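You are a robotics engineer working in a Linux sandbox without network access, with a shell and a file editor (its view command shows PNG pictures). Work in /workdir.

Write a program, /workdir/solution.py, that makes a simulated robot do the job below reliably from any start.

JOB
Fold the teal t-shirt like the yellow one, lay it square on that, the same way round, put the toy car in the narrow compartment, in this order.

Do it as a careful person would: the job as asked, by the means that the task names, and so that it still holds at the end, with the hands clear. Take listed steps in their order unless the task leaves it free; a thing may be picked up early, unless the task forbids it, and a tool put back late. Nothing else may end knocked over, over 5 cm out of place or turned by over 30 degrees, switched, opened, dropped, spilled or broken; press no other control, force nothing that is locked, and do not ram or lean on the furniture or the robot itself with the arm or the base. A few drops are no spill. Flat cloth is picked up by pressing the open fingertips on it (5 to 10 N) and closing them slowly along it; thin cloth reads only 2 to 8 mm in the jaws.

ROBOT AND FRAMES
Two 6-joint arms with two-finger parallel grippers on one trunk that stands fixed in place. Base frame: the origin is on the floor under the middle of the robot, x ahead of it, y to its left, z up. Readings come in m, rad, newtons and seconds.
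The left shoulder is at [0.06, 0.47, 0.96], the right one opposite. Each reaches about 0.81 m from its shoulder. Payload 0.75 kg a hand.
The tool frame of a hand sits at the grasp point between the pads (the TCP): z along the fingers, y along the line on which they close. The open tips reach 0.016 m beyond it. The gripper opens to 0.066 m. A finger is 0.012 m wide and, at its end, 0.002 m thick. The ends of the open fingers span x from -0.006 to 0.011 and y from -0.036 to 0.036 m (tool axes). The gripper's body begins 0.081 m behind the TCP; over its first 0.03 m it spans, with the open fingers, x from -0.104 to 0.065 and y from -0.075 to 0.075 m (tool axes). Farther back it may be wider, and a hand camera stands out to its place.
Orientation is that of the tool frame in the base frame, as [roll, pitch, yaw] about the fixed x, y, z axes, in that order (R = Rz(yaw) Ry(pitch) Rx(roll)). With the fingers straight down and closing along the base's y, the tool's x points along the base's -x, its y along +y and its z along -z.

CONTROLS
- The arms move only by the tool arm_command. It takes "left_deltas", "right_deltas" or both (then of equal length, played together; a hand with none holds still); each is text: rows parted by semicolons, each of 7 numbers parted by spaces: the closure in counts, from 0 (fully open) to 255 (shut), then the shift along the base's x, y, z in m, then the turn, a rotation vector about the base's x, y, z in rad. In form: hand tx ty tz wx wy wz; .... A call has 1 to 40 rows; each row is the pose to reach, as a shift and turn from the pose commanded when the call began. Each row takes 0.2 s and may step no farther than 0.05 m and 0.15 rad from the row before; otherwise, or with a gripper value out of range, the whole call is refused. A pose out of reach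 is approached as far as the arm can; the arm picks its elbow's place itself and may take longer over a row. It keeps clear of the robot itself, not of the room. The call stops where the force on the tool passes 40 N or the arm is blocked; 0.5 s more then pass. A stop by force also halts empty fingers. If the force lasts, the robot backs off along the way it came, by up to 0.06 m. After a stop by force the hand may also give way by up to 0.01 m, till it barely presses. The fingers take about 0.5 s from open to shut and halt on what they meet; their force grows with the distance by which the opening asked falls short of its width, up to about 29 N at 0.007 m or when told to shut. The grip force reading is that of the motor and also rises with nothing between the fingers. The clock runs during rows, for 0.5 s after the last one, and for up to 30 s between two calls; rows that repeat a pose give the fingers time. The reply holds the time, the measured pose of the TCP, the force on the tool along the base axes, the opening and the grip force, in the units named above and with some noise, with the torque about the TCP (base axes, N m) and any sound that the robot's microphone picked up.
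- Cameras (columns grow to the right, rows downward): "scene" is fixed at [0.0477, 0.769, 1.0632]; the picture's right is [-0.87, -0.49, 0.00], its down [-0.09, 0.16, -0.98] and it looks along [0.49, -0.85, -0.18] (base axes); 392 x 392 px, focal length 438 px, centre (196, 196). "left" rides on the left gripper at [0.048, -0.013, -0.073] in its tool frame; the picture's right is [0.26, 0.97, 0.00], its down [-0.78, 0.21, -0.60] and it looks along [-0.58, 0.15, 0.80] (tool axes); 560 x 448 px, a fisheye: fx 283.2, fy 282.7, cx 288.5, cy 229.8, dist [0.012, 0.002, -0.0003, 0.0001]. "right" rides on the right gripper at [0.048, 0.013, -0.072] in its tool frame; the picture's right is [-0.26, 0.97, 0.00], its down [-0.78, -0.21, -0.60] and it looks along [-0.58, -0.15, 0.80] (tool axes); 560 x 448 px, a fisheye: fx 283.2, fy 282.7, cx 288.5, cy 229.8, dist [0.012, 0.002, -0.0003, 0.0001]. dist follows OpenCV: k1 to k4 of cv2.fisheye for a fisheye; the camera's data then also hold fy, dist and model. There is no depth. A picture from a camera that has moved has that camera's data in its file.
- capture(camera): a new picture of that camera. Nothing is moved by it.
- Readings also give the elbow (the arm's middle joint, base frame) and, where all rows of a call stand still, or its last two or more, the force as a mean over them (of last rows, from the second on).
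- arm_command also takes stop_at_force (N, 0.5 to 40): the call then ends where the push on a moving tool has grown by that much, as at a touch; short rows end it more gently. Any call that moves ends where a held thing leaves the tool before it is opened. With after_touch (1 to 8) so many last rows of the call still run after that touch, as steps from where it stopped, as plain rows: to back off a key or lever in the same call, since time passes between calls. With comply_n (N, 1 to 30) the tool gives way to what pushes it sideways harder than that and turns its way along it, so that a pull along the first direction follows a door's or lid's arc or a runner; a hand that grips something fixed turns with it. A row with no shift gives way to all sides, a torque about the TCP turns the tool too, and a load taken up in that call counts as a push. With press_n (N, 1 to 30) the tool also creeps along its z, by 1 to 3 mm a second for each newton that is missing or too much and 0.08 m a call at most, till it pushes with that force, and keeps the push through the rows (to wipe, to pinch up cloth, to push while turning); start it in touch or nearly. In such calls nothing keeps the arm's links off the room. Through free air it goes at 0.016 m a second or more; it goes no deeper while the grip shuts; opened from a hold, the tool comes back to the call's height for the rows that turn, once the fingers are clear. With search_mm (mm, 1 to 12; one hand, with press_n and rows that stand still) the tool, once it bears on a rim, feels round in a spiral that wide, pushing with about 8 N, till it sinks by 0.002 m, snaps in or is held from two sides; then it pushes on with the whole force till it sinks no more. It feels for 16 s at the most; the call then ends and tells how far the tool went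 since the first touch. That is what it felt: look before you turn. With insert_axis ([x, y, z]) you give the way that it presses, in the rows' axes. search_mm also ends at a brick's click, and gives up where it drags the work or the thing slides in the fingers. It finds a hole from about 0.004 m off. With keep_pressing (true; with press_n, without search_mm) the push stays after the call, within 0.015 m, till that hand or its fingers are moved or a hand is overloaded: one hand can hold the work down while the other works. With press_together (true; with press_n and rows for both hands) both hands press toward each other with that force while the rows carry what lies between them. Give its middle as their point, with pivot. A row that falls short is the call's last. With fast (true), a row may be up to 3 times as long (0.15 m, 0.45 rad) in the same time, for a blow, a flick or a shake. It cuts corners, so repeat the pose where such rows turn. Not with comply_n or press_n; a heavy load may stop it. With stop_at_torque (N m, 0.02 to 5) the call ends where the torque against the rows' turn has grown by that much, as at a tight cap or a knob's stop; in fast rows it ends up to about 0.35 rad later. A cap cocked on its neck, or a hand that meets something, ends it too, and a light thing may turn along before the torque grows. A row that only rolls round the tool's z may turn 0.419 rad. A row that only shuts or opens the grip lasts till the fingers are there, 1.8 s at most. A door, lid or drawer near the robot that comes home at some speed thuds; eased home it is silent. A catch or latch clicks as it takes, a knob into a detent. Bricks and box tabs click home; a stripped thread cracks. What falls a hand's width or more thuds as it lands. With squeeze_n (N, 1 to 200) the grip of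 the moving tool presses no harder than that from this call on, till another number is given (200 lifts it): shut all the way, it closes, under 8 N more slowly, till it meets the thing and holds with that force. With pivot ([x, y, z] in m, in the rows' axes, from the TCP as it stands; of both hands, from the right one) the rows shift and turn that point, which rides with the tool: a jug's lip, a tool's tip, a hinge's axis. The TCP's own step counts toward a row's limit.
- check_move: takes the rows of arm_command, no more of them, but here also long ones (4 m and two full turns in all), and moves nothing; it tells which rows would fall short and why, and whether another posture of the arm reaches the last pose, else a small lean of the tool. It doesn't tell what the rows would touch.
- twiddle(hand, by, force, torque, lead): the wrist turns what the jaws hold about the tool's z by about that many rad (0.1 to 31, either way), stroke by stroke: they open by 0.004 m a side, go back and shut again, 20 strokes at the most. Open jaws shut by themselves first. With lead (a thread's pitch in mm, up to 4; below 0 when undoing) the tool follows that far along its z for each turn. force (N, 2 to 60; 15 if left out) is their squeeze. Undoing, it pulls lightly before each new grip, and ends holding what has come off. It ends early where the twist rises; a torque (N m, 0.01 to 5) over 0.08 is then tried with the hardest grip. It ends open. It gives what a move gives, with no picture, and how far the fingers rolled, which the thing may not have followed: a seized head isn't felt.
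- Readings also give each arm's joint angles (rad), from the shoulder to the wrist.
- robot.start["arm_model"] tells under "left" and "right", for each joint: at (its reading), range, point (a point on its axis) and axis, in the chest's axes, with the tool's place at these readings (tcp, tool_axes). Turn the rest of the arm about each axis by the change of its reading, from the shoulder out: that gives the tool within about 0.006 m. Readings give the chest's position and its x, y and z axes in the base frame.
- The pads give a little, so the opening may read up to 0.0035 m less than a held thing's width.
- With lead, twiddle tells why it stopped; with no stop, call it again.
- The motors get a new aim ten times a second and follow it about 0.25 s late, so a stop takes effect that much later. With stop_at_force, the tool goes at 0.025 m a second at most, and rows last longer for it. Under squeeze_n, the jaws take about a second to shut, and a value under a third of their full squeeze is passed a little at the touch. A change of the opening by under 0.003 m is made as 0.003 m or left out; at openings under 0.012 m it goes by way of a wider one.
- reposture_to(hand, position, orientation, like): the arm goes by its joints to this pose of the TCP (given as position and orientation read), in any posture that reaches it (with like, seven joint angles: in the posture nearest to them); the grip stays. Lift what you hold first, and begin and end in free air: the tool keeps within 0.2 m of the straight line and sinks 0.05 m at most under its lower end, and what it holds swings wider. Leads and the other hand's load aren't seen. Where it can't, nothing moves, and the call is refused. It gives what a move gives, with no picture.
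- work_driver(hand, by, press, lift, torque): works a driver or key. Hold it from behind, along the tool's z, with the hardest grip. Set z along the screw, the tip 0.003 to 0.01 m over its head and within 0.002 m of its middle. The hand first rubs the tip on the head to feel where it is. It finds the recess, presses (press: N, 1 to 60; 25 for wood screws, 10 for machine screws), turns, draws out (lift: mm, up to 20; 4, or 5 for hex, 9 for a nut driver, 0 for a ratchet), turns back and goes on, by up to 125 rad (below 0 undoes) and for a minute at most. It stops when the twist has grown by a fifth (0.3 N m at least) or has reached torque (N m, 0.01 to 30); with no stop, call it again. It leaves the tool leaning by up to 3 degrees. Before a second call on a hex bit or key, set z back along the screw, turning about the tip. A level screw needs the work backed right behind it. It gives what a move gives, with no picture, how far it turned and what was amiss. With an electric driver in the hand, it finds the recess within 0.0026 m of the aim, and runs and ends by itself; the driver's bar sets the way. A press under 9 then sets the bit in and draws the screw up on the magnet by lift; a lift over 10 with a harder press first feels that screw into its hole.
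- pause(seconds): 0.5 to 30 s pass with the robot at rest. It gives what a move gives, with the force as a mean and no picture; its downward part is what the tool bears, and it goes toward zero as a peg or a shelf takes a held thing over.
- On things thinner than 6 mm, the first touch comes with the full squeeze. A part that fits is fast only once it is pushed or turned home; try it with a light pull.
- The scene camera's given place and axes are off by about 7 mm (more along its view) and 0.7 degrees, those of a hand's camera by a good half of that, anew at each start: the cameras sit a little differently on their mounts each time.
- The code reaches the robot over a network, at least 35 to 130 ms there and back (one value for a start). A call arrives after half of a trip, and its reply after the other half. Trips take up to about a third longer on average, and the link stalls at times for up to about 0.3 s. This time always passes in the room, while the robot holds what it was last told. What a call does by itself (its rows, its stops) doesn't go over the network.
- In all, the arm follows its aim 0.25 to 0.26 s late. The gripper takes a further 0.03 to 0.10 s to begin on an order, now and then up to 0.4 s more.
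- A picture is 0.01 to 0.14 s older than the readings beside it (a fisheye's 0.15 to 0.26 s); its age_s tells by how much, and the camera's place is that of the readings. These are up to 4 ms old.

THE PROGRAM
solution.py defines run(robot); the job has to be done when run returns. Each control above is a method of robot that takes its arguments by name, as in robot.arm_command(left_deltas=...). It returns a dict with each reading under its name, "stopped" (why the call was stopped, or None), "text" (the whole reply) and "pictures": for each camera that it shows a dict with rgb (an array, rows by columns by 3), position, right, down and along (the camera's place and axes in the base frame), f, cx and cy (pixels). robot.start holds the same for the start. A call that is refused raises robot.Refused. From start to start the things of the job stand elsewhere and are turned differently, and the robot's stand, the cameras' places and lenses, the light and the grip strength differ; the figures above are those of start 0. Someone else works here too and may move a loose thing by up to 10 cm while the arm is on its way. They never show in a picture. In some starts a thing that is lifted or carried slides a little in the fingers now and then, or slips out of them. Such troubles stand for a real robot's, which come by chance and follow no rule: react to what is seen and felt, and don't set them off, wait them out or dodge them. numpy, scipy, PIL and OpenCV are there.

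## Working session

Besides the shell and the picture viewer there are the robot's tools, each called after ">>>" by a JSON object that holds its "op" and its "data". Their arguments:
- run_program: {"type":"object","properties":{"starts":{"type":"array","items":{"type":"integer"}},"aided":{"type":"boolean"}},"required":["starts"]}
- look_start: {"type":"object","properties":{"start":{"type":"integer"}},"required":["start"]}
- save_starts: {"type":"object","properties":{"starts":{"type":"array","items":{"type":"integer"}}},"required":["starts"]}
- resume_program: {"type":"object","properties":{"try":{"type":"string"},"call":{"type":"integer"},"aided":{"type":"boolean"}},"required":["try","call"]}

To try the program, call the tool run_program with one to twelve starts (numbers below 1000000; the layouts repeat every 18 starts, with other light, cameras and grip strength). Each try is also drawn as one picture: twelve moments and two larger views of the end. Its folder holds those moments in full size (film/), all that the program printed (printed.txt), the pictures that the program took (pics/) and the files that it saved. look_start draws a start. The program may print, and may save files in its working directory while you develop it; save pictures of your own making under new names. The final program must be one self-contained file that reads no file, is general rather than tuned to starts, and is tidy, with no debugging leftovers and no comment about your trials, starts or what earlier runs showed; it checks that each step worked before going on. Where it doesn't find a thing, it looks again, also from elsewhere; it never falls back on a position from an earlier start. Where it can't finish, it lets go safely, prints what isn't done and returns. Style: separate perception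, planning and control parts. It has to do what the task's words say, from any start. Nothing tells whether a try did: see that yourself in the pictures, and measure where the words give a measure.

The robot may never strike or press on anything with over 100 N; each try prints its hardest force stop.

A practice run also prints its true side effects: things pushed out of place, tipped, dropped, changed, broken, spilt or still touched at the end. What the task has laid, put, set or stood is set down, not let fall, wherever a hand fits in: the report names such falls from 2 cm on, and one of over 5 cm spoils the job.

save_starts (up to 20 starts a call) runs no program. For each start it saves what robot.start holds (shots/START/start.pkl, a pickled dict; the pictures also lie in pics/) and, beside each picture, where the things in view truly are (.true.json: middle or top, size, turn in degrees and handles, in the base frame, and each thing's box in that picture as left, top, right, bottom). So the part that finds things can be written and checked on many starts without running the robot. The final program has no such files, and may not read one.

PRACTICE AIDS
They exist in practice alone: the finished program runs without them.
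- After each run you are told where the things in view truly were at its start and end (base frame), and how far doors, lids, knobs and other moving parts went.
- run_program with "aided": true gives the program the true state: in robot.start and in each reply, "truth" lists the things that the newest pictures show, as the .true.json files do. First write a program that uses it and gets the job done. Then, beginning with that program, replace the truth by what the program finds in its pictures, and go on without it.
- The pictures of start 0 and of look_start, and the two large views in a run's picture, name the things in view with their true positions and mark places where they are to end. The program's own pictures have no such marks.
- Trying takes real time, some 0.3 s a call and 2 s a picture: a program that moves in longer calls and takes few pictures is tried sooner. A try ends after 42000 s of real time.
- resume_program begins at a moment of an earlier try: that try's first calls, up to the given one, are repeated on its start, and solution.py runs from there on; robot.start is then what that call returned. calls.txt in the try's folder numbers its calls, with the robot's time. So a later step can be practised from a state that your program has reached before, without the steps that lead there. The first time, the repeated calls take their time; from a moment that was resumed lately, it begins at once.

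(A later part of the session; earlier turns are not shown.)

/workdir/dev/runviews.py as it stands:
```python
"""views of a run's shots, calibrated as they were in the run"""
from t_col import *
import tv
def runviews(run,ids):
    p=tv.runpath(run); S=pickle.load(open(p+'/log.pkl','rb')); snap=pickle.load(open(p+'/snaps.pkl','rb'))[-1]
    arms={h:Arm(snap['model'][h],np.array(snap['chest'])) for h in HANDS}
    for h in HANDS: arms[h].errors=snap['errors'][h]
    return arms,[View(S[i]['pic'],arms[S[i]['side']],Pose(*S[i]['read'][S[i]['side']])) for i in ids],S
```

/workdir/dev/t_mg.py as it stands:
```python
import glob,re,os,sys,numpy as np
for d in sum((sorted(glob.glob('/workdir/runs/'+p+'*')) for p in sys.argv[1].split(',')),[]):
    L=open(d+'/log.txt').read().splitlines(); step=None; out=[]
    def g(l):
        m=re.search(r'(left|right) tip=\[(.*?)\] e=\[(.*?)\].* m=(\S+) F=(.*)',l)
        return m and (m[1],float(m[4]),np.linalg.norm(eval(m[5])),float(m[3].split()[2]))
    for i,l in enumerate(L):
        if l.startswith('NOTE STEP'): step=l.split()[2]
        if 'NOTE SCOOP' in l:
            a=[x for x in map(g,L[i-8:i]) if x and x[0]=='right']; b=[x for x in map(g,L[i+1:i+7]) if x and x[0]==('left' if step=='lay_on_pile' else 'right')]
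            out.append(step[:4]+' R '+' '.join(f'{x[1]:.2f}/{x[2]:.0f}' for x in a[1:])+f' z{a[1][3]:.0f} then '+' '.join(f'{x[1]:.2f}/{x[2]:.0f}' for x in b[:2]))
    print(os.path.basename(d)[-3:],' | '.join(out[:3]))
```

>>> {"op": "run_program", "data": {"starts": [135,136,137,138,139,140,144,145,146,133,126,129], "aided": true}}

```text
start 135: the program ran to its end; ended at 353 s after 201 calls; force stops 0; side effects: none; picture: runs/072_start135/film.png
truly, at the start (base frame, m): teal t-shirt middle [0.551, 0.259, 0.762], its own corners (two of the hem, then the upper outer ends) [[0.465, 0.259, 0.742], [0.539, 0.175, 0.741], [0.599, 0.184, 0.741], [0.456, 0.332, 0.741]], the middle of its top edge [0.612, 0.251, 0.742], 25% lying open; toy car middle [0.353, -0.347, 0.759], turned -115.0 degrees; narrow compartment top [0.503, -0.328, 0.77], turned -66.0 degrees; pink gift box middle [0.614, -0.278, 0.774], turned -66.0 degrees
truly, at the end (base frame, m): teal t-shirt middle [0.409, -0.197, 0.803], its own corners (two of the hem, then the upper outer ends) [[0.433, -0.146, 0.797], [0.398, -0.144, 0.786], [0.432, -0.15, 0.822], [0.426, -0.194, 0.801]], the middle of its top edge [0.5, -0.157, 0.786], 25% lying open; toy car middle [0.34, -0.451, 0.759], turned -180.0 degrees; narrow compartment top [0.29, -0.263, 0.77], turned -70.0 degrees; folded yellow t-shirt middle [0.434, -0.208, 0.774], turned -70.0 degrees; pink gift box middle [0.404, -0.221, 0.774], turned -70.0 degrees; folded white t-shirt middle [0.433, -0.205, 0.754], turned -70.0 degrees; small glue bottle middle [0.435, -0.57, 0.793], turned -90.0 degrees
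halted

start 136: the program ran to its end; ended at 400 s after 227 calls; force stops 0; side effects: none; picture: runs/072_start136/film.png
truly, at the start (base frame, m): teal t-shirt middle [0.591, 0.444, 0.762], its own corners (two of the hem, then the upper outer ends) [[0.507, 0.466, 0.742], [0.558, 0.366, 0.741], [0.618, 0.36, 0.741], [0.517, 0.539, 0.741]], the middle of its top edge [0.648, 0.422, 0.742], 25% lying open; toy car middle [0.399, -0.311, 0.759], turned 84.0 degrees; narrow compartment top [0.515, -0.22, 0.77], turned -82.0 degrees; pink gift box middle [0.635, -0.203, 0.774], turned -82.0 degrees; small glue bottle middle [0.485, -0.42, 0.793], turned -90.0 degrees; folded yellow t-shirt middle [0.668, -0.198, 0.774], turned -82.0 degrees; folded white t-shirt middle [0.668, -0.196, 0.754], turned -82.0 degrees; round paste brush middle [0.396, -0.454, 0.757], turned 0.0 degrees; spare roller sleeve middle [0.563, -0.395, 0.77], turned 90.0 degrees
truly, at the end (base frame, m): teal t-shirt middle [0.423, -0.211, 0.802], its own corners (two of the hem, then the upper outer ends) [[0.473, -0.165, 0.793], [0.481, -0.206, 0.791], [0.44, -0.197, 0.79], [0.404, -0.197, 0.797]], the middle of its top edge [0.518, -0.181, 0.786], 28% lying open; toy car middle [0.382, -0.014, 0.759], turned 90.0 degrees; narrow compartment top [0.28, -0.254, 0.77], turned -74.0 degrees; folded yellow t-shirt middle [0.43, -0.211, 0.774], turned -75.0 degrees; pink gift box middle [0.398, -0.221, 0.774], turned -74.0 degrees; folded white t-shirt middle [0.43, -0.209, 0.754], turned -75.0 degrees; small glue bottle middle [0.485, -0.42, 0.793], turned -90.0 degrees; round paste brush middle [0.396, -0.454, 0.757], turned 0.0 degrees; spare roller sleeve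 middle [0.563, -0.395, 0.77], turned 90.0 degrees; small glue bottle middle [0.485, -0.492, 0.793], turned -70.0 degrees; spare roller sleeve middle [0.563, -0.458, 0.77], turned 90.0 degrees
halted

start 137: the program ran to its end; ended at 324 s after 178 calls; force stops 0; side effects: none; picture: runs/072_start137/film.png
truly, at the start (base frame, m): teal t-shirt middle [0.569, 0.298, 0.762], its own corners (two of the hem, then the upper outer ends) [[0.482, 0.307, 0.742], [0.547, 0.216, 0.741], [0.608, 0.219, 0.741], [0.481, 0.381, 0.741]], the middle of its top edge [0.628, 0.284, 0.742], 25% lying open; toy car middle [0.445, -0.375, 0.759], turned -73.0 degrees; narrow compartment top [0.612, -0.264, 0.77], turned -116.0 degrees
truly, at the end (base frame, m): teal t-shirt middle [0.462, -0.203, 0.804], its own corners (two of the hem, then the upper outer ends) [[0.508, -0.135, 0.797], [0.524, -0.185, 0.792], [0.478, -0.167, 0.797], [0.426, -0.191, 0.807]], the middle of its top edge [0.548, -0.161, 0.788], 25% lying open; toy car middle [0.456, -0.424, 0.759], turned 178.0 degrees; narrow compartment top [0.318, -0.255, 0.77], turned -70.0 degrees; folded yellow t-shirt middle [0.464, -0.202, 0.774], turned -70.0 degrees; pink gift box middle [0.433, -0.214, 0.774], turned -70.0 degrees; folded white t-shirt middle [0.463, -0.199, 0.754], turned -70.0 degrees
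halted

start 138: the program ran to its end; ended at 370 s after 219 calls; force stops 0; side effects: none; picture: runs/072_start138/film.png
truly, at the start (base frame, m): teal t-shirt middle [0.448, 0.273, 0.762], its own corners (two of the hem, then the upper outer ends) [[0.371, 0.313, 0.742], [0.399, 0.204, 0.741], [0.456, 0.185, 0.741], [0.397, 0.382, 0.741]], the middle of its top edge [0.499, 0.238, 0.742], 25% lying open; toy car middle [0.289, -0.329, 0.759], turned -179.0 degrees; narrow compartment top [0.509, -0.204, 0.77], turned -87.0 degrees; pink gift box middle [0.63, -0.196, 0.774], turned -87.0 degrees; folded yellow t-shirt middle [0.663, -0.193, 0.774], turned -87.0 degrees; folded white t-shirt middle [0.663, -0.192, 0.754], turned -87.0 degrees
truly, at the end (base frame, m): teal t-shirt middle [0.429, -0.216, 0.801], its own corners (two of the hem, then the upper outer ends) [[0.486, -0.171, 0.796], [0.481, -0.197, 0.792], [0.421, -0.187, 0.8], [0.418, -0.174, 0.8]], the middle of its top edge [0.513, -0.194, 0.787], 27% lying open; toy car middle [0.297, -0.098, 0.759], turned -179.0 degrees; narrow compartment top [0.287, -0.274, 0.77], turned -70.0 degrees; folded yellow t-shirt middle [0.433, -0.22, 0.774], turned -70.0 degrees; pink gift box middle [0.402, -0.232, 0.774], turned -70.0 degrees; folded white t-shirt middle [0.433, -0.217, 0.754], turned -70.0 degrees; small glue bottle middle [0.385, -0.52, 0.793], turned -90.0 degrees; spare roller sleeve middle [0.463, -0.495, 0.77], turned 90.0 degrees; round paste brush middle [0.296, -0.554, 0.757], turned 0.0 degrees; spare roller sleeve middle [0.463, -0.558, 0.77], turned 90.0 degrees; small glue bottle middle [0.385, -0.592, 0.793], turned -70.0 degrees
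halted

start 139: the program ran to its end; ended at 407 s after 239 calls; force stops 0; side effects: none; picture: runs/072_start139/film.png
truly, at the start (base frame, m): teal t-shirt middle [0.523, 0.363, 0.762], its own corners (two of the hem, then the upper outer ends) [[0.437, 0.374, 0.742], [0.5, 0.282, 0.741], [0.56, 0.283, 0.741], [0.437, 0.448, 0.741]], the middle of its top edge [0.582, 0.347, 0.742], 26% lying open; toy car middle [0.447, -0.27, 0.759], turned 84.0 degrees; narrow compartment top [0.599, -0.178, 0.77], turned -117.0 degrees
truly, at the end (base frame, m): teal t-shirt middle [0.418, -0.223, 0.803], its own corners (two of the hem, then the upper outer ends) [[0.489, -0.198, 0.803], [0.475, -0.208, 0.791], [0.419, -0.219, 0.792], [0.382, -0.193, 0.801]], the middle of its top edge [0.496, -0.212, 0.787], 26% lying open; toy car middle [0.452, -0.413, 0.759], turned -29.0 degrees; narrow compartment top [0.28, -0.247, 0.77], turned -77.0 degrees; folded yellow t-shirt middle [0.429, -0.213, 0.774], turned -77.0 degrees; pink gift box middle [0.399, -0.221, 0.774], turned -77.0 degrees; folded white t-shirt middle [0.429, -0.211, 0.754], turned -77.0 degrees; small glue bottle middle [0.485, -0.52, 0.793], turned -90.0 degrees; round paste brush middle [0.396, -0.554, 0.757], turned 0.0 degrees; spare roller sleeve middle [0.563, -0.495, 0.77], turned 90.0 degrees
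halted

start 140: the program ran to its end; ended at 325 s after 178 calls; force stops 0; side effects: none; picture: runs/072_start140/film.png
truly, at the start (base frame, m): teal t-shirt middle [0.465, 0.269, 0.762], its own corners (two of the hem, then the upper outer ends) [[0.381, 0.292, 0.742], [0.432, 0.192, 0.741], [0.492, 0.185, 0.741], [0.391, 0.365, 0.741]], the middle of its top edge [0.522, 0.247, 0.742], 25% lying open; toy car middle [0.348, -0.358, 0.759], turned -56.0 degrees; narrow compartment top [0.505, -0.282, 0.77], turned -99.0 degrees; pink gift box middle [0.625, -0.301, 0.774], turned -99.0 degrees
truly, at the end (base frame, m): teal t-shirt middle [0.438, -0.216, 0.801], its own corners (two of the hem, then the upper outer ends) [[0.504, -0.184, 0.802], [0.509, -0.204, 0.807], [0.458, -0.186, 0.803], [0.428, -0.207, 0.793]], the middle of its top edge [0.527, -0.208, 0.788], 26% lying open; toy car middle [0.365, -0.432, 0.759], turned 150.0 degrees; narrow compartment top [0.287, -0.245, 0.77], turned -75.0 degrees; folded yellow t-shirt middle [0.436, -0.201, 0.774], turned -75.0 degrees; pink gift box middle [0.405, -0.214, 0.774], turned -75.0 degrees; folded white t-shirt middle [0.435, -0.198, 0.754], turned -75.0 degrees; small glue bottle middle [0.385, -0.52, 0.793], turned -90.0 degrees; spare roller sleeve middle [0.463, -0.495, 0.77], turned 90.0 degrees
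halted

start 144: the program ran to its end; ended at 364 s after 189 calls; force stops 0; side effects: none; picture: runs/072_start144/film.png
truly, at the start (base frame, m): teal t-shirt middle [0.573, 0.34, 0.762], its own corners (two of the hem, then the upper outer ends) [[0.488, 0.322, 0.742], [0.578, 0.256, 0.741], [0.635, 0.278, 0.741], [0.464, 0.392, 0.741]], the middle of its top edge [0.634, 0.346, 0.742], 26% lying open; toy car middle [0.475, -0.253, 0.759], turned 115.0 degrees; narrow compartment top [0.601, -0.318, 0.77], turned -82.0 degrees
truly, at the end (base frame, m): teal t-shirt middle [0.425, -0.21, 0.802], its own corners (two of the hem, then the upper outer ends) [[0.478, -0.159, 0.797], [0.485, -0.186, 0.795], [0.428, -0.195, 0.803], [0.421, -0.199, 0.79]], the middle of its top edge [0.516, -0.202, 0.788], 26% lying open; toy car middle [0.382, -0.025, 0.759], turned 90.0 degrees; narrow compartment top [0.286, -0.254, 0.77], turned -76.0 degrees; folded yellow t-shirt middle [0.435, -0.215, 0.774], turned -76.0 degrees; pink gift box middle [0.405, -0.224, 0.774], turned -76.0 degrees; folded white t-shirt middle [0.435, -0.212, 0.754], turned -76.0 degrees; small glue bottle middle [0.485, -0.52, 0.793], turned -90.0 degrees; spare roller sleeve middle [0.563, -0.495, 0.77], turned 90.0 degrees; round paste brush middle [0.396, -0.554, 0.757], turned 0.0 degrees
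halted

start 145: the program ran to its end; ended at 382 s after 197 calls; force stops 0; side effects: none; picture: runs/072_start145/film.png
truly, at the start (base frame, m): teal t-shirt middle [0.519, 0.275, 0.762], its own corners (two of the hem, then the upper outer ends) [[0.433, 0.266, 0.742], [0.516, 0.191, 0.741], [0.574, 0.207, 0.741], [0.415, 0.337, 0.741]], the middle of its top edge [0.58, 0.275, 0.742], 26% lying open; toy car middle [0.458, -0.415, 0.759], turned 60.0 degrees; narrow compartment top [0.62, -0.337, 0.77], turned -63.0 degrees
truly, at the end (base frame, m): teal t-shirt middle [0.422, -0.213, 0.802], its own corners (two of the hem, then the upper outer ends) [[0.481, -0.178, 0.797], [0.473, -0.199, 0.791], [0.42, -0.209, 0.792], [0.424, -0.182, 0.795]], the middle of its top edge [0.527, -0.215, 0.789], 28% lying open; toy car middle [0.387, -0.025, 0.759], turned 89.0 degrees; narrow compartment top [0.281, -0.244, 0.77], turned -80.0 degrees; folded yellow t-shirt middle [0.434, -0.216, 0.774], turned -80.0 degrees; pink gift box middle [0.401, -0.223, 0.774], turned -80.0 degrees; folded white t-shirt middle [0.434, -0.213, 0.754], turned -80.0 degrees; small glue bottle middle [0.485, -0.52, 0.793], turned -90.0 degrees; round paste brush middle [0.396, -0.554, 0.757], turned 0.0 degrees; spare roller sleeve middle [0.563, -0.495, 0.77], turned 90.0 degrees
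halted

start 146: the program ran to its end; ended at 344 s after 196 calls; force stops 0; side effects: none; picture: runs/072_start146/film.png
truly, at the start (base frame, m): teal t-shirt middle [0.472, 0.385, 0.762], its own corners (two of the hem, then the upper outer ends) [[0.386, 0.389, 0.742], [0.456, 0.302, 0.741], [0.516, 0.308, 0.741], [0.38, 0.463, 0.741]], the middle of its top edge [0.533, 0.375, 0.742], 25% lying open; toy car middle [0.421, -0.144, 0.759], turned -91.0 degrees; narrow compartment top [0.505, -0.285, 0.77], turned -92.0 degrees; pink gift box middle [0.627, -0.289, 0.774], turned -92.0 degrees; folded yellow t-shirt middle [0.659, -0.289, 0.774], turned -92.0 degrees
truly, at the end (base frame, m): teal t-shirt middle [0.416, -0.222, 0.803], its own corners (two of the hem, then the upper outer ends) [[0.475, -0.2, 0.793], [0.476, -0.23, 0.79], [0.403, -0.216, 0.798], [0.39, -0.176, 0.804]], the middle of its top edge [0.516, -0.209, 0.788], 28% lying open; toy car middle [0.361, -0.069, 0.759], turned 179.0 degrees; narrow compartment top [0.276, -0.264, 0.77], turned -75.0 degrees; folded yellow t-shirt middle [0.426, -0.222, 0.774], turned -75.0 degrees; pink gift box middle [0.394, -0.232, 0.774], turned -75.0 degrees; folded white t-shirt middle [0.425, -0.219, 0.754], turned -75.0 degrees; small glue bottle middle [0.435, -0.47, 0.793], turned -90.0 degrees; spare roller sleeve middle [0.513, -0.445, 0.77], turned 90.0 degrees; round paste brush middle [0.346, -0.504, 0.757], turned 0.0 degrees; spare roller sleeve middle [0.513, -0.508, 0.77], turned 90.0 degrees
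halted

start 133: the program ran to its end; ended at 335 s after 187 calls; force stops 0; side effects: none; picture: runs/072_start133/film.png
truly, at the start (base frame, m): teal t-shirt middle [0.474, 0.234, 0.762], its own corners (two of the hem, then the upper outer ends) [[0.391, 0.258, 0.742], [0.439, 0.157, 0.741], [0.499, 0.149, 0.741], [0.403, 0.331, 0.741]], the middle of its top edge [0.531, 0.21, 0.742], 26% lying open; toy car middle [0.397, -0.285, 0.759], turned 3.0 degrees; narrow compartment top [0.535, -0.376, 0.77], turned -96.0 degrees
truly, at the end (base frame, m): teal t-shirt middle [0.428, -0.229, 0.801], its own corners (two of the hem, then the upper outer ends) [[0.489, -0.188, 0.794], [0.493, -0.213, 0.791], [0.435, -0.21, 0.798], [0.425, -0.219, 0.789]], the middle of its top edge [0.516, -0.213, 0.786], 27% lying open; toy car middle [0.346, -0.074, 0.759], turned 60.0 degrees; narrow compartment top [0.287, -0.277, 0.77], turned -72.0 degrees; folded yellow t-shirt middle [0.434, -0.228, 0.774], turned -72.0 degrees; pink gift box middle [0.403, -0.239, 0.774], turned -72.0 degrees; folded white t-shirt middle [0.433, -0.225, 0.754], turned -72.0 degrees; small glue bottle middle [0.435, -0.57, 0.793], turned -90.0 degrees; spare roller sleeve middle [0.513, -0.545, 0.77], turned 90.0 degrees
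halted

start 126: the program ran to its end; ended at 413 s after 229 calls; force stops 0; side effects: none; picture: runs/072_start126/film.png
truly, at the start (base frame, m): teal t-shirt middle [0.573, 0.341, 0.762], its own corners (two of the hem, then the upper outer ends) [[0.488, 0.322, 0.742], [0.578, 0.256, 0.741], [0.635, 0.278, 0.741], [0.463, 0.392, 0.741]], the middle of its top edge [0.634, 0.346, 0.742], 26% lying open; toy car middle [0.475, -0.253, 0.759], turned 115.0 degrees; narrow compartment top [0.601, -0.317, 0.77], turned -82.0 degrees
truly, at the end (base frame, m): teal t-shirt middle [0.419, -0.212, 0.803], its own corners (two of the hem, then the upper outer ends) [[0.466, -0.166, 0.801], [0.472, -0.215, 0.79], [0.423, -0.212, 0.792], [0.391, -0.189, 0.802]], the middle of its top edge [0.513, -0.167, 0.786], 29% lying open; toy car middle [0.384, -0.027, 0.759], turned 89.0 degrees; narrow compartment top [0.281, -0.267, 0.77], turned -73.0 degrees; folded yellow t-shirt middle [0.428, -0.222, 0.774], turned -73.0 degrees; pink gift box middle [0.398, -0.232, 0.774], turned -73.0 degrees; folded white t-shirt middle [0.427, -0.219, 0.754], turned -73.0 degrees; small glue bottle middle [0.485, -0.52, 0.793], turned -90.0 degrees; round paste brush middle [0.396, -0.554, 0.757], turned 0.0 degrees; spare roller sleeve middle [0.563, -0.495, 0.77], turned 90.0 degrees
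halted

start 129: the program ran to its end; ended at 327 s after 178 calls; force stops 0; side effects: none; picture: runs/072_start129/film.png
truly, at the start (base frame, m): teal t-shirt middle [0.517, 0.339, 0.762], its own corners (two of the hem, then the upper outer ends) [[0.431, 0.33, 0.742], [0.514, 0.255, 0.741], [0.572, 0.271, 0.741], [0.414, 0.402, 0.741]], the middle of its top edge [0.578, 0.339, 0.742], 25% lying open; toy car middle [0.376, -0.192, 0.759], turned 142.0 degrees; narrow compartment top [0.493, -0.311, 0.77], turned -75.0 degrees; pink gift box middle [0.611, -0.28, 0.774], turned -75.0 degrees; folded yellow t-shirt middle [0.643, -0.271, 0.774], turned -75.0 degrees; folded white t-shirt middle [0.643, -0.268, 0.754], turned -75.0 degrees; spare roller sleeve middle [0.463, -0.495, 0.77], turned 90.0 degrees; small glue bottle middle [0.385, -0.52, 0.793], turned -90.0 degrees
truly, at the end (base frame, m): teal t-shirt middle [0.429, -0.204, 0.802], its own corners (two of the hem, then the upper outer ends) [[0.471, -0.144, 0.793], [0.483, -0.198, 0.79], [0.441, -0.184, 0.804], [0.424, -0.186, 0.795]], the middle of its top edge [0.514, -0.151, 0.786], 27% lying open; toy car middle [0.347, -0.061, 0.759], turned 0.0 degrees; narrow compartment top [0.284, -0.251, 0.77], turned -76.0 degrees; folded yellow t-shirt middle [0.434, -0.212, 0.774], turned -76.0 degrees; pink gift box middle [0.402, -0.221, 0.774], turned -76.0 degrees; folded white t-shirt middle [0.434, -0.209, 0.754], turned -76.0 degrees; small glue bottle middle [0.385, -0.52, 0.793], turned -90.0 degrees; spare roller sleeve middle [0.463, -0.495, 0.77], turned 90.0 degrees
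halted
```

```bash
cd /workdir/dev; python3 t_mg.py 072_; for d in ../runs/072_*; do echo $(basename $d) $(grep -h "NOTE STEP" $d/log.txt | awk '{print $3}' | cut -c1-6 | tr '\n' ' ' | tail -c 60) $(grep "NOTE SCOOP" $d/log.txt | tail -1 | sed 's/\[[^]]*\]//g') ; grep "packet_fault" $d/log.txt | tail -2; done; ALL=1 python3 t_ba.py 072_
```

```text
126 fold R 0.26/26 0.16/20 0.17/13 z5 then 0.10/5 0.11/8 | lay_ R 0.22/21 0.04/31 0.08/7 z5 then 0.10/12 0.04/33
129 fold R 0.10/25 0.11/10 0.14/11 z6 then 0.10/7 0.11/22 | lay_ R 0.19/23 0.04/25 0.07/20 z4 then 0.10/4 0.06/31
133 fold R 0.27/19 0.25/20 0.26/6 z6 then 0.10/27 0.12/18 | lay_ R 0.21/25 0.04/35 0.08/16 z4 then 0.02/25 -0.06/23
135 fold R 0.23/25 0.21/24 0.22/16 z1 then 0.10/9 0.11/7 | lay_ R 0.22/22 0.04/32 0.07/26 z2 then 0.07/6 0.03/32
136 fold R 0.18/23 0.16/32 0.17/22 z4 then 0.11/8 0.11/16 | lay_ R 0.20/25 0.03/33 0.06/25 z3 then 0.10/22 0.07/31
137 fold R -0.03/23 -0.03/28 0.03/23 z2 then 0.11/5 0.12/19 | lay_ R 0.17/23 0.03/31 0.06/30 z0 then 0.08/19 0.03/31
138 fold R 0.15/25 0.15/17 0.17/17 z7 then 0.10/6 0.10/10 | lay_ R 0.23/23 0.04/30 0.07/25 z5 then 0.05/11 -0.01/30
139 fold R 0.27/26 0.17/30 0.18/22 z7 then 0.11/8 0.11/19 | lay_ R 0.24/27 0.05/31 0.09/26 z6 then 0.09/11 0.05/28
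140 fold R 0.11/15 0.11/18 0.13/16 z-1 then 0.11/6 0.11/18 | lay_ R 0.21/20 0.05/28 0.09/21 z-2 then 0.11/27 0.07/28
144 fold R 0.27/36 0.18/26 0.19/10 z11 then 0.10/21 0.12/9 | lay_ R 0.21/29 0.06/29 0.10/25 z10 then 0.07/8 0.03/32
145 fold R 0.25/19 0.15/23 0.17/19 z0 then 0.11/7 0.11/7 | lay_ R 0.21/22 0.04/30 0.06/22 z-0 then 0.07/5 0.04/31
146 fold R 0.27/22 0.25/17 0.26/17 z3 then 0.10/6 0.11/17 | lay_ R 0.23/22 0.03/25 0.07/23 z4 then 0.10/6 0.05/35
072_start126 ead fold_s fold_a fold_a lay_on lay_on lay_on check_ put_bo NOTE SCOOP {'left': (0.0059, ), 'right': (0.008, )}
NOTE packet_fault None size=[0.196 0.193] star=[-0.018 -0.009] out=0.004 creases=0
NOTE packet_fault None size=[0.191 0.188] star=[-0.016 -0.   ] out=0.001 creases=0
072_start129 vey spread fold_s fold_a fold_a lay_on lay_on check_ put_bo NOTE SCOOP {'left': (0.0085, ), 'right': (0.0081, )}
NOTE packet_fault None size=[0.192 0.18 ] star=[-0.012 -0.009] out=0.002 creases=32
NOTE packet_fault None size=[0.185 0.179] star=[-0.013 -0.006] out=0.005 creases=0
072_start133 vey spread fold_s fold_a fold_a lay_on lay_on check_ put_bo NOTE SCOOP {'left': (0.0088, ), 'right': (0.0076, )}
NOTE packet_fault None size=[0.186 0.187] star=[-0.025 -0.008] out=0.003 creases=0
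NOTE packet_fault None size=[0.181 0.176] star=[-0.025 -0.012] out=0.004 creases=0
072_start135 vey spread fold_s fold_a fold_a lay_on lay_on check_ put_bo NOTE SCOOP {'left': (0.0119, ), 'right': (0.0038, )}
NOTE packet_fault None size=[0.191 0.171] star=[-0.021 -0.009] out=0.002 creases=135
NOTE packet_fault None size=[0.196 0.163] star=[-0.02  -0.006] out=0.003 creases=4
072_start136 vey spread fold_s fold_a fold_a lay_on lay_on check_ put_bo NOTE SCOOP {'left': (0.0074, ), 'right': (0.0087, )}
NOTE packet_fault None size=[0.2   0.189] star=[-0.024 -0.006] out=0.003 creases=163
NOTE packet_fault None size=[0.201 0.183] star=[-0.022 -0.005] out=0.002 creases=0
072_start137 vey spread fold_s fold_a fold_a lay_on lay_on check_ put_bo NOTE SCOOP {'left': (0.008, ), 'right': (0.0073, )}
NOTE packet_fault None size=[0.184 0.173] star=[-0.023 -0.006] out=0.003 creases=48
NOTE packet_fault None size=[0.176 0.179] star=[-0.023 -0.005] out=0.002 creases=0
072_start138 vey spread fold_s fold_a fold_a lay_on lay_on check_ put_bo NOTE SCOOP {'left': (0.0084, ), 'right': (0.0072, )}
NOTE packet_fault None size=[0.191 0.182] star=[-0.019 -0.018] out=0.003 creases=3
NOTE packet_fault None size=[0.188 0.18 ] star=[-0.021 -0.015] out=0.005 creases=0
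072_start139 ead fold_s fold_a fold_a lay_on lay_on lay_on check_ put_bo NOTE SCOOP {'left': (0.0088, ), 'right': (0.007, )}
NOTE packet_fault None size=[0.194 0.185] star=[-0.021 -0.002] out=0.004 creases=0
NOTE packet_fault None size=[0.186 0.176] star=[-0.019 -0.002] out=0.006 creases=9
072_start140 vey spread fold_s fold_a fold_a lay_on lay_on check_ put_bo NOTE SCOOP {'left': (0.0088, ), 'right': (0.0088, )}
NOTE packet_fault None size=[0.185 0.183] star=[-0.028 -0.007] out=0.004 creases=0
NOTE packet_fault None size=[0.179 0.175] star=[-0.029 -0.003] out=0.001 creases=0
072_start144 vey spread fold_s fold_a fold_a lay_on lay_on check_ put_bo NOTE SCOOP {'left': (0.0086, ), 'right': (0.0076, )}
NOTE packet_fault None size=[0.188 0.183] star=[-0.024 -0.006] out=0.004 creases=0
NOTE packet_fault None size=[0.18  0.178] star=[-0.023 -0.003] out=0.004 creases=0
072_start145 vey spread fold_s fold_a fold_a lay_on lay_on check_ put_bo NOTE SCOOP {'left': (0.0068, ), 'right': (0.007, )}
NOTE packet_fault None size=[0.2   0.189] star=[-0.019 -0.015] out=0.001 creases=26
NOTE packet_fault None size=[0.192 0.187] star=[-0.019 -0.009] out=0.010 creases=0
072_start146 vey spread fold_s fold_a fold_a lay_on lay_on check_ put_bo NOTE SCOOP {'left': (0.0065, ), 'right': (0.0095, )}
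NOTE packet_fault None size=[0.194 0.188] star=[-0.017 -0.019] out=0.004 creases=85
NOTE packet_fault None size=[0.182 0.19 ] star=[-0.015 -0.014] out=0.003 creases=0
072_126 size [196 193] star [-18  -9] w 5.9 8.0 | size [194 192] turn   1 mid [7 8] star [-9  7] pile moved [1 3] | true mid [-6 -1]>[-2  9] neck [89 13]>[101  26] y [ 4 -3]
072_129 size [192 180] star [-12  -9] w 8.5 8.1 | size [189 184] turn   6 mid [11  5] star [-2 -4] pile moved [1 4] | true mid [-4  3]>[ 3 10] neck [94 20]>[99 40] y [6 1]
072_133 size [186 187] star [-25  -8] w 8.8 7.6 | size [184 180] turn  -4 mid [ 8 -1] star [-21  -8] pile moved [-0 -0] | true mid [-3  1]>[4 0] neck [92  0]>[ 92 -12] y [10 -1]
072_135 size [191 171] star [-21  -9] w 11.9 3.8 | size [200 166] turn   6 mid [ 1 12] star [-19   6] pile moved [-0 -0] | true mid [-5 -1]>[-9 26] neck [91  5]>[90 33] y [11  7]
072_136 size [200 189] star [-24  -6] w 7.4 8.7 | size [203 187] turn   0 mid [ 8 -0] star [-15  -5] pile moved [-0  4] | true mid [-9  1]>[-2  5] neck [87 10]>[98  9] y [5 3]
072_137 size [184 173] star [-23  -6] w 8.0 7.3 | size [179 182] turn  -1 mid [10 -4] star [-14  -8] pile moved [-0 -0] | true mid [-3 -7]>[ 4 -0] neck [90  2]>[100  10] y [7 0]
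072_138 size [191 182] star [-19 -18] w 8.4 7.2 | size [192 184] turn   1 mid [10  6] star [-12 -10] pile moved [0 2] | true mid [-3 -0]>[5 5] neck [88 -3]>[92 -2] y [ 7 -0]
072_139 size [194 185] star [-21  -2] w 8.8 7.0 | size [188 181] turn  -3 mid [ 1 -6] star [-19  -8] pile moved [-1  7] | true mid [-6 -1]>[-6 -9] neck [101   3]>[ 73 -14] y [ 7 -1]
072_140 size [185 183] star [-28  -7] w 8.8 8.8 | size [183 178] turn   4 mid [ 10 -10] star [-19 -16] pile moved [0 3] | true mid [2 1]>[ 9 -4] neck [ 94 -12]>[ 97 -19] y [11 11]
072_144 size [188 183] star [-24  -6] w 8.6 7.6 | size [183 182] turn  -3 mid [3 6] star [-22   5] pile moved [-1  7] | true mid [-5  0]>[-3  7] neck [ 88 -11]>[87 -7] y [ 5 -0]
072_145 size [200 189] star [-19 -15] w 6.8 7.0 | size [194 192] turn  -5 mid [10  4] star [-11  -7] pile moved [-1  3] | true mid [-8  3]>[1 8] neck [ 98 -11]>[104 -12] y [12  3]
072_146 size [194 188] star [-17 -19] w 6.5 9.5 | size [186 193] turn  -6 mid [3 1] star [-14 -12] pile moved [-0  2] | true mid [-8 -5]>[-3  4] neck [99 -9]>[ 97 -10] y [6 1]
```

View /workdir/dev/t.png

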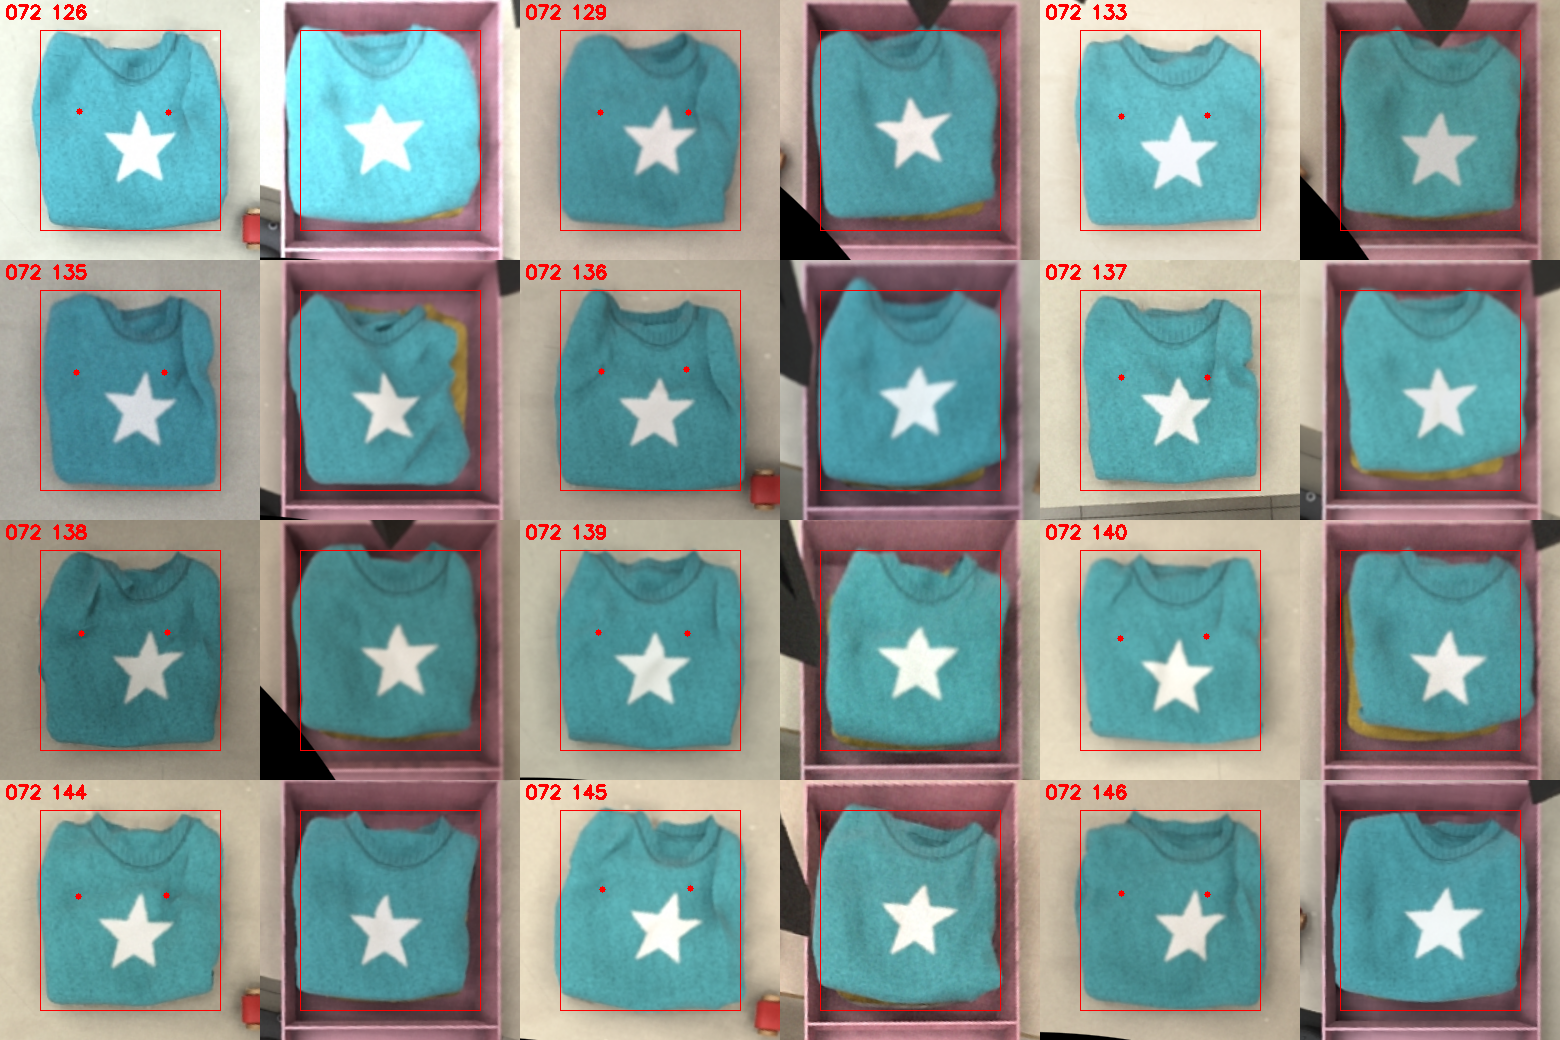

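```bash
cd /workdir/dev; mkdir -p src072; cp ../src/*.py src072/; grep -n "NOTE STEP" ../runs/072_start135/log.txt; awk '/NOTE STEP lay_on_pile/{c++} c>=2' ../runs/072_start135/log.txt | cut -c1-200 | head -60; cat t_hm.py; python3 t_hm.py 072_
```

```text
2:NOTE STEP survey after call 2 t=2.4 real=1
41:NOTE STEP spread after call 34 t=32.0 real=132
86:NOTE STEP fold_side after call 67 t=120.4 real=990
125:NOTE STEP fold_across after call 97 t=170.3 real=1425
146:NOTE STEP fold_across after call 117 t=203.7 real=1624
168:NOTE STEP lay_on_pile after call 130 t=232.1 real=1914
212:NOTE STEP lay_on_pile after call 166 t=291.0 real=1962
245:NOTE STEP check_pile after call 188 t=334.6 real=2447
259:NOTE STEP put_box_back after call 201 t=352.5 real=2461
NOTE STEP lay_on_pile after call 166 t=291.0 real=1962
  #167 t=294.0 (1964s) make_room_for right tip=[ 0.3001 -0.2492  0.9991] e=[-0.   0.7 -0.9] eR=[-0.1 -0.1 -0.1] w=0.0656 m=0.79 F=[-10.1, -7.6, -6.5]
  #168 t=296.6 (1966s) views_of left tip=[0.4349 0.0975 1.0303] e=[ 1.4  0.2 -2.3] eR=[0.4 0.2 0.1] w=0.0659 m=0.29 F=[-19.7, 19.9, -12.6]
  shot 40 left [[0.507, 0.174, 0.743], [0.539, 0.118, 0.755], [0.502, 0.162, 0.77], [0.477, 0.128, 0.757]] [0.565, 0.13, 0.742] 0.782
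NOTE find_shirt n=1 shot=40 c=[0.474 0.126] yaw=-1 size=[0.189 0.173] star=[0.4533 0.116 ] whole=True
  #171 t=299.8 (1968s) views_of left tip=[0.4433 0.1523 1.0244] e=[ 3.1 -0.5 -6.7] eR=[0.6 0.2 0.3] w=0.0659 m=0.33 F=[21.1, -19.4, 10.3]
  shot 41 left [[0.507, 0.174, 0.743], [0.539, 0.118, 0.755], [0.502, 0.162, 0.77], [0.477, 0.128, 0.757]] [0.565, 0.13, 0.742] 0.782
NOTE find_shirt n=2 shot=41 c=[0.474 0.125] yaw=-0 size=[0.191 0.171] star=[0.4525 0.1163] whole=True
NOTE packet_fault None size=[0.191 0.171] star=[-0.021 -0.009] out=0.002 creases=135
  #174 t=303.5 (1971s) make_room_for left tip=[0.3341 0.4194 1.0461] e=[ 3.9 -0.6 -3.9] eR=[0.1 0.6 0.2] w=0.0659 m=0.46 F=[11.7, -3.7, 4.8]
  #175 t=304.9 (1972s) views_of right tip=[ 0.3657 -0.1947  1.0683] e=[ 0.8 -1.  -2.7] eR=[-0.3  0.2 -0.1] w=0.0656 m=0.48 F=[-12.2, -11.1, -9.9]
  shot 42 right [[0.507, 0.174, 0.743], [0.539, 0.118, 0.755], [0.502, 0.162, 0.77], [0.477, 0.128, 0.757]] [0.565, 0.13, 0.742] 0.782
  #178 t=308.2 (1975s) views_of right tip=[ 0.3658 -0.2497  1.0672] e=[ 2.3  0.1 -3.8] eR=[-0.4  0.  -0.3] w=0.0656 m=0.49 F=[13.0, 10.5, 9.0]
  shot 43 right [[0.507, 0.174, 0.743], [0.539, 0.118, 0.755], [0.502, 0.162, 0.77], [0.477, 0.128, 0.757]] [0.565, 0.13, 0.742] 0.782
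NOTE find_box c=[ 0.401 -0.229] yaw=20 size=[0.31  0.214]
NOTE find_pile c=[ 0.427 -0.218] yaw=20 size=[0.178 0.163]
NOTE find_compartment c=[ 0.286 -0.271] yaw=20 size=[0.06  0.217]
NOTE box_for_laying c=[ 0.401 -0.229] yaw=20 size=[0.31  0.223]
  #181 t=313.7 (1984s) scoop left tip=[0.4961 0.2063 0.7874] e=[ 0.2  0.5 -1.9] eR=[ 0.5  0.1 -0.1] w=0.0599 m=0.60 F=[4.1, -0.9, 4.8]
  #181 t=313.7 (1984s) scoop right tip=[0.4993 0.0513 0.7852] e=[-2.3  0.9 -4.8] eR=[-0.2  0.2  0.3] w=0.0597 m=0.26 F=[-0.4, -1.8, 4.8]
  #182 t=315.4 (2007s) move left tip=[0.4962 0.2033 0.7601] e=[0.4 1.5 2.8] eR=[0.1 0.2 0.2] w=0.0599 m=0.52 F=[-17.9, 10.9, 18.1]
  #182 t=315.4 (2007s) move right tip=[0.5021 0.0553 0.7595] e=[0.5 0.9 1.5] eR=[ 0.3 -0.  -0.1] w=0.0594 m=0.22 F=[-12.8, -14.7, 9.5]
  #183 t=317.4 (2050s) move left tip=[0.5007 0.1714 0.7601] e=[ 5.1  9.4 -1.6] eR=[0.4 0.1 1. ] w=0.0602 m=0.50 F=[-12.0, 13.4, 11.4]
  #183 t=317.4 (2050s) move right tip=[0.5028 0.1088 0.759 ] e=[ 0.8 -0.4 -2.2] eR=[ 0.1 -0.1 -0.2] w=0.0594 m=0.04 F=[-18.4, -24.8, 7.9]
  #184 t=319.9 (2134s) _logged_scoop left tip=[0.4915 0.1789 0.751 ] e=[-0.2 -5.8  2.9] eR=[-0.6  0.2 -0.1] w=0.0119 m=0.49 F=[11.4, -9.5, 0.6]
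  #184 t=319.9 (2134s) _logged_scoop right tip=[0.4912 0.0909 0.7475] e=[0.  1.2 0.7] eR=[ 0.1 -0.  -0.1] w=0.0038 m=0.07 F=[14.9, 20.9, -1.2]
NOTE SCOOP {'left': (0.0119, [0.492, 0.179, 0.751]), 'right': (0.0038, [0.491, 0.091, 0.747])}
  #186 t=330.6 (2409s) move left tip=[ 0.4382 -0.1661  0.8019] e=[-3.7 -0.8 -4.1] eR=[ 0.1 -0.  -0.5] w=0.0108 m=0.07 F=[1.3, -2.2, 4.9]
  #186 t=330.6 (2409s) move right tip=[ 0.4703 -0.2478  0.8053] e=[-3.8  5.9 -0.7] eR=[0.2 0.1 0.7] w=0.0038 m=0.15 F=[3.7, 4.1, 6.0]
  #187 t=332.2 (2428s) lay_on_pile left tip=[ 0.4417 -0.1697  0.805 ] e=[-2.9  1.8 -7.9] eR=[0.9 0.4 0.2] w=0.0297 m=0.03 F=[-13.3, 29.3, 4.1]
  #187 t=332.2 (2428s) lay_on_pile right tip=[ 0.4739 -0.2449  0.8098] e=[-1.9 -1.1 -4.6] eR=[-0.3  0.4  0.2] w=0.0297 m=0.66 F=[-3.8, -0.1, -7.6]
  #188 t=334.6 (2447s) move left tip=[ 0.4093 -0.1414  0.9215] e=[ -3.1  -0.8 -11.5] eR=[0.6 0.5 0.1] w=0.0297 m=0.13 F=[0.5, 2.5, -8.1]
  #188 t=334.6 (2447s) move right tip=[ 0.4697 -0.2844  0.9351] e=[ 0.5 -2.6 -5.3] eR=[-0.3  1.  -0.2] w=0.0297 m=0.68 F=[-1.5, 0.3, -7.2]
NOTE STEP check_pile after call 188 t=334.6 real=2447
  #189 t=339.2 (2450s) make_room_for left tip=[0.3326 0.4193 1.0463] e=[ 2.5 -0.7 -3.7] eR=[-0.1  0.4  0.1] w=0.0656 m=0.48 F=[12.0, -2.6, 3.4]
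  #190 t=341.8 (2452s) views_of right tip=[ 0.3877 -0.1857  1.0684] e=[ 1.1  1.4 -2.6] eR=[ 0.1  0.1 -0. ] w=0.0659 m=0.45 F=[-13.8, -12.4, -10.9]
  shot 44 right [[0.433, -0.146, 0.797], [0.398, -0.144, 0.786], [0.432, -0.15, 0.822], [0.426, -0.194, 0.801]] [0.5, -0.157, 0.786] 0.834
NOTE find_shirt n=1 shot=44 c=[ 0.422 -0.207] yaw=22 size=[0.188 0.172] star=[ 0.4058 -0.2212] whole=True
  #193 t=345.0 (2454s) views_of right tip=[ 0.3875 -0.244   1.0673] e=[ 2.4 -0.8 -3.7] eR=[-0.4  0.2 -0.2] w=0.0659 m=0.46 F=[14.4, 11.0, 7.8]
  shot 45 right [[0.433, -0.146, 0.797], [0.398, -0.144, 0.786], [0.432, -0.15, 0.822], [0.426, -0.194, 0.801]] [0.5, -0.157, 0.786] 0.834
NOTE find_shirt n=2 shot=45 c=[ 0.421 -0.205] yaw=26 size=[0.196 0.163] star=[ 0.4055 -0.2196] whole=True
NOTE packet_fault None size=[0.196 0.163] star=[-0.02  -0.006] out=0.003 creases=4
  #196 t=348.3 (2457s) views_of right tip=[ 0.3606 -0.1966  1.0689] e=[ 0.2  1.1 -2.1] eR=[-0.3  0.2 -0.1] w=0.0659 m=0.49 F=[-10.2, -10.3, -8.2]
  shot 46 right [[0.433, -0.146, 0.797], [0.398, -0.144, 0.786], [0.432, -0.15, 0.822], [0.426, -0.194, 0.801]] [0.5, -0.157, 0.786] 0.834
  #199 t=351.5 (2460s) views_of right tip=[ 0.3612 -0.2537  1.0681] e=[ 2.2  0.1 -2.9] eR=[-0.3  0.4 -0. ] w=0.0659 m=0.50 F=[12.7, 9.2, 8.0]
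  shot 47 right [[0.433, -0.146, 0.797], [0.398, -0.144, 0.786], [0.432, -0.15, 0.822], [0.426, -0.194, 0.801]] [0.5, -0.157, 0.786] 0.834
NOTE find_box c=[ 0.4   -0.229] yaw=20 size=[0.309 0.214]
NOTE STEP put_box_back after call 201 t=352.5 real=2461
NOTE PRINT halted
from h import *
from runviews import runviews
src=open('/workdir/dev/tail.py').read(); exec(src[src.index('def thaw'):src.index('class Proxy')])
ims=[];lab=[]
def rect(V,fr,h,L=0.22):
    g=np.stack(np.meshgrid(np.arange(L,-L,-0.001),np.arange(0.13,-0.13,-0.001),indexing='ij'),-1); P=np.dstack([fr.at(g),np.full(g.shape[:2],TABLE_Z+h)])
    v=max(V,key=lambda v:(sample(~v.hidden,v.project(P))>0.99)[30:-30,30:230].sum()); px=v.project(P)
    return np.dstack([sample(v.rgb[...,c],px) for c in (2,1,0)]).astype(np.uint8).copy()
for d in sum((sorted(glob.glob('/workdir/runs/'+p+'*')) for p in sys.argv[1].split(',')),[]):
    run=os.path.basename(d); L=open(d+'/log.txt').read().splitlines()
    st=[(i,l.split()[2]) for i,l in enumerate(L) if l.startswith('NOTE STEP')]+[(len(L),'end')]
    def ids(k):
        m=[re.match(r'NOTE find_shirt n=(\d+) shot=(\d+)',l) for l in L[st[k][0]:st[k+1][0]]]; m=[x for x in m if x][-1]
        return list(range(int(m[2])-int(m[1])+1,int(m[2])+1))
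    for k,(i,n) in enumerate(st[:-1]):
        if not(n=='fold_across' and st[k+1][1]=='lay_on_pile'): continue
        a,b=ids(k),ids(k+1); kk=[j for j in range(k,len(st)) if st[j][1]=='check_pile']
        c=ids(kk[0]) if kk else b
        arms,V,S=runviews(run,a+b+c); VA,VB,VC=V[:len(a)],V[len(a):len(a)+len(b)],V[len(a)+len(b):]
        T=lambda i,n:([t for t in S[i]['truth'] or [] if t['name'].startswith(n)]+[None])[0]
        s0=find_shirt(VA,0.008); p0=s0.block(0.0); s1=find_shirt(VB,0.018); p1=s1.block(0.0); p2=find_shirt(VC,0.064).block(0.0)
        sc=[eval(l[11:]) for l in L[st[k+1][0]:] if 'NOTE SCOOP' in l][:1]
        f=lambda p,t:(p.local(t['own_corners'][:2])*1000).round().astype(int).tolist() if t else None
        e=lambda x:(p0.local(s0.sides(p0,x))[:,1]*1000).round().astype(int).tolist()
        print(run,'yaw',round(np.degrees(p0.yaw)),'collar',e(FLIP_HOLD-p0.size[0]/2),'mid',e(0),'hem',e(p0.size[0]/2-0.045),'packet',(p1.size*1000).round(),f(p1,T(b[-1],'teal')),'laid',f(p2,T(c[-1],'teal')),[(x['left'][0],x['right'][0]) for x in sc])
        ims.append(rect(VA,p0,0.008)); lab.append(run[9:])
montage(ims[:18],6,'/workdir/dev/t.png',1,lab[:18])
072_start126 yaw -11 collar [82, -75] mid [78, -80] hem [82, -73] packet [196. 194.] [[54, 24], [52, -12]] laid [[51, 31], [42, -17]] [(0.0059, 0.008)]
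072_start129 yaw -14 collar [76, -69] mid [71, -75] hem [75, -69] packet [192. 180.] [[56, 41], [53, -8]] laid [[54, 49], [47, -6]] [(0.0085, 0.0081)]
072_start133 yaw -9 collar [77, -73] mid [74, -76] hem [77, -66] packet [185. 187.] [[62, 26], [64, 1]] laid [[68, 23], [66, -3]] [(0.0088, 0.0076)]
072_start135 yaw -12 collar [74, -74] mid [70, -73] hem [67, -62] packet [190. 172.] [[32, 50], [66, -6]] laid [[34, 51], [2, 67]] [(0.0119, 0.0038)]
072_start136 yaw -11 collar [80, -70] mid [79, -81] hem [81, -77] packet [199. 188.] [[54, 39], [53, -12]] laid [[52, 36], [49, -6]] [(0.0074, 0.0087)]
072_start137 yaw -13 collar [78, -68] mid [76, -77] hem [78, -69] packet [184. 173.] [[63, 34], [66, -8]] laid [[61, 52], [60, -1]] [(0.008, 0.0073)]
072_start138 yaw -10 collar [76, -70] mid [75, -75] hem [76, -65] packet [193. 180.] [[63, 26], [51, 5]] laid [[66, 21], [52, -1]] [(0.0084, 0.0072)]
072_start139 yaw -11 collar [78, -74] mid [77, -78] hem [78, -68] packet [195. 185.] [[66, 22], [57, -9]] laid [[69, 10], [53, 2]] [(0.0088, 0.007)]
072_start140 yaw -14 collar [78, -71] mid [75, -79] hem [74, -73] packet [187. 181.] [[69, 16], [79, -1]] laid [[72, 17], [71, -4]] [(0.0088, 0.0088)]
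072_start144 yaw -10 collar [77, -77] mid [74, -77] hem [78, -65] packet [188. 184.] [[53, 42], [66, 8]] laid [[58, 38], [59, 11]] [(0.0086, 0.0076)]
072_start145 yaw -12 collar [74, -76] mid [72, -74] hem [77, -57] packet [201. 189.] [[48, 23], [45, 9]] laid [[55, 37], [45, 17]] [(0.0068, 0.007)]
072_start146 yaw -9 collar [80, -78] mid [78, -79] hem [74, -68] packet [192. 190.] [[48, 9], [51, -11]] laid [[57, 14], [53, -16]] [(0.0065, 0.0095)]
```

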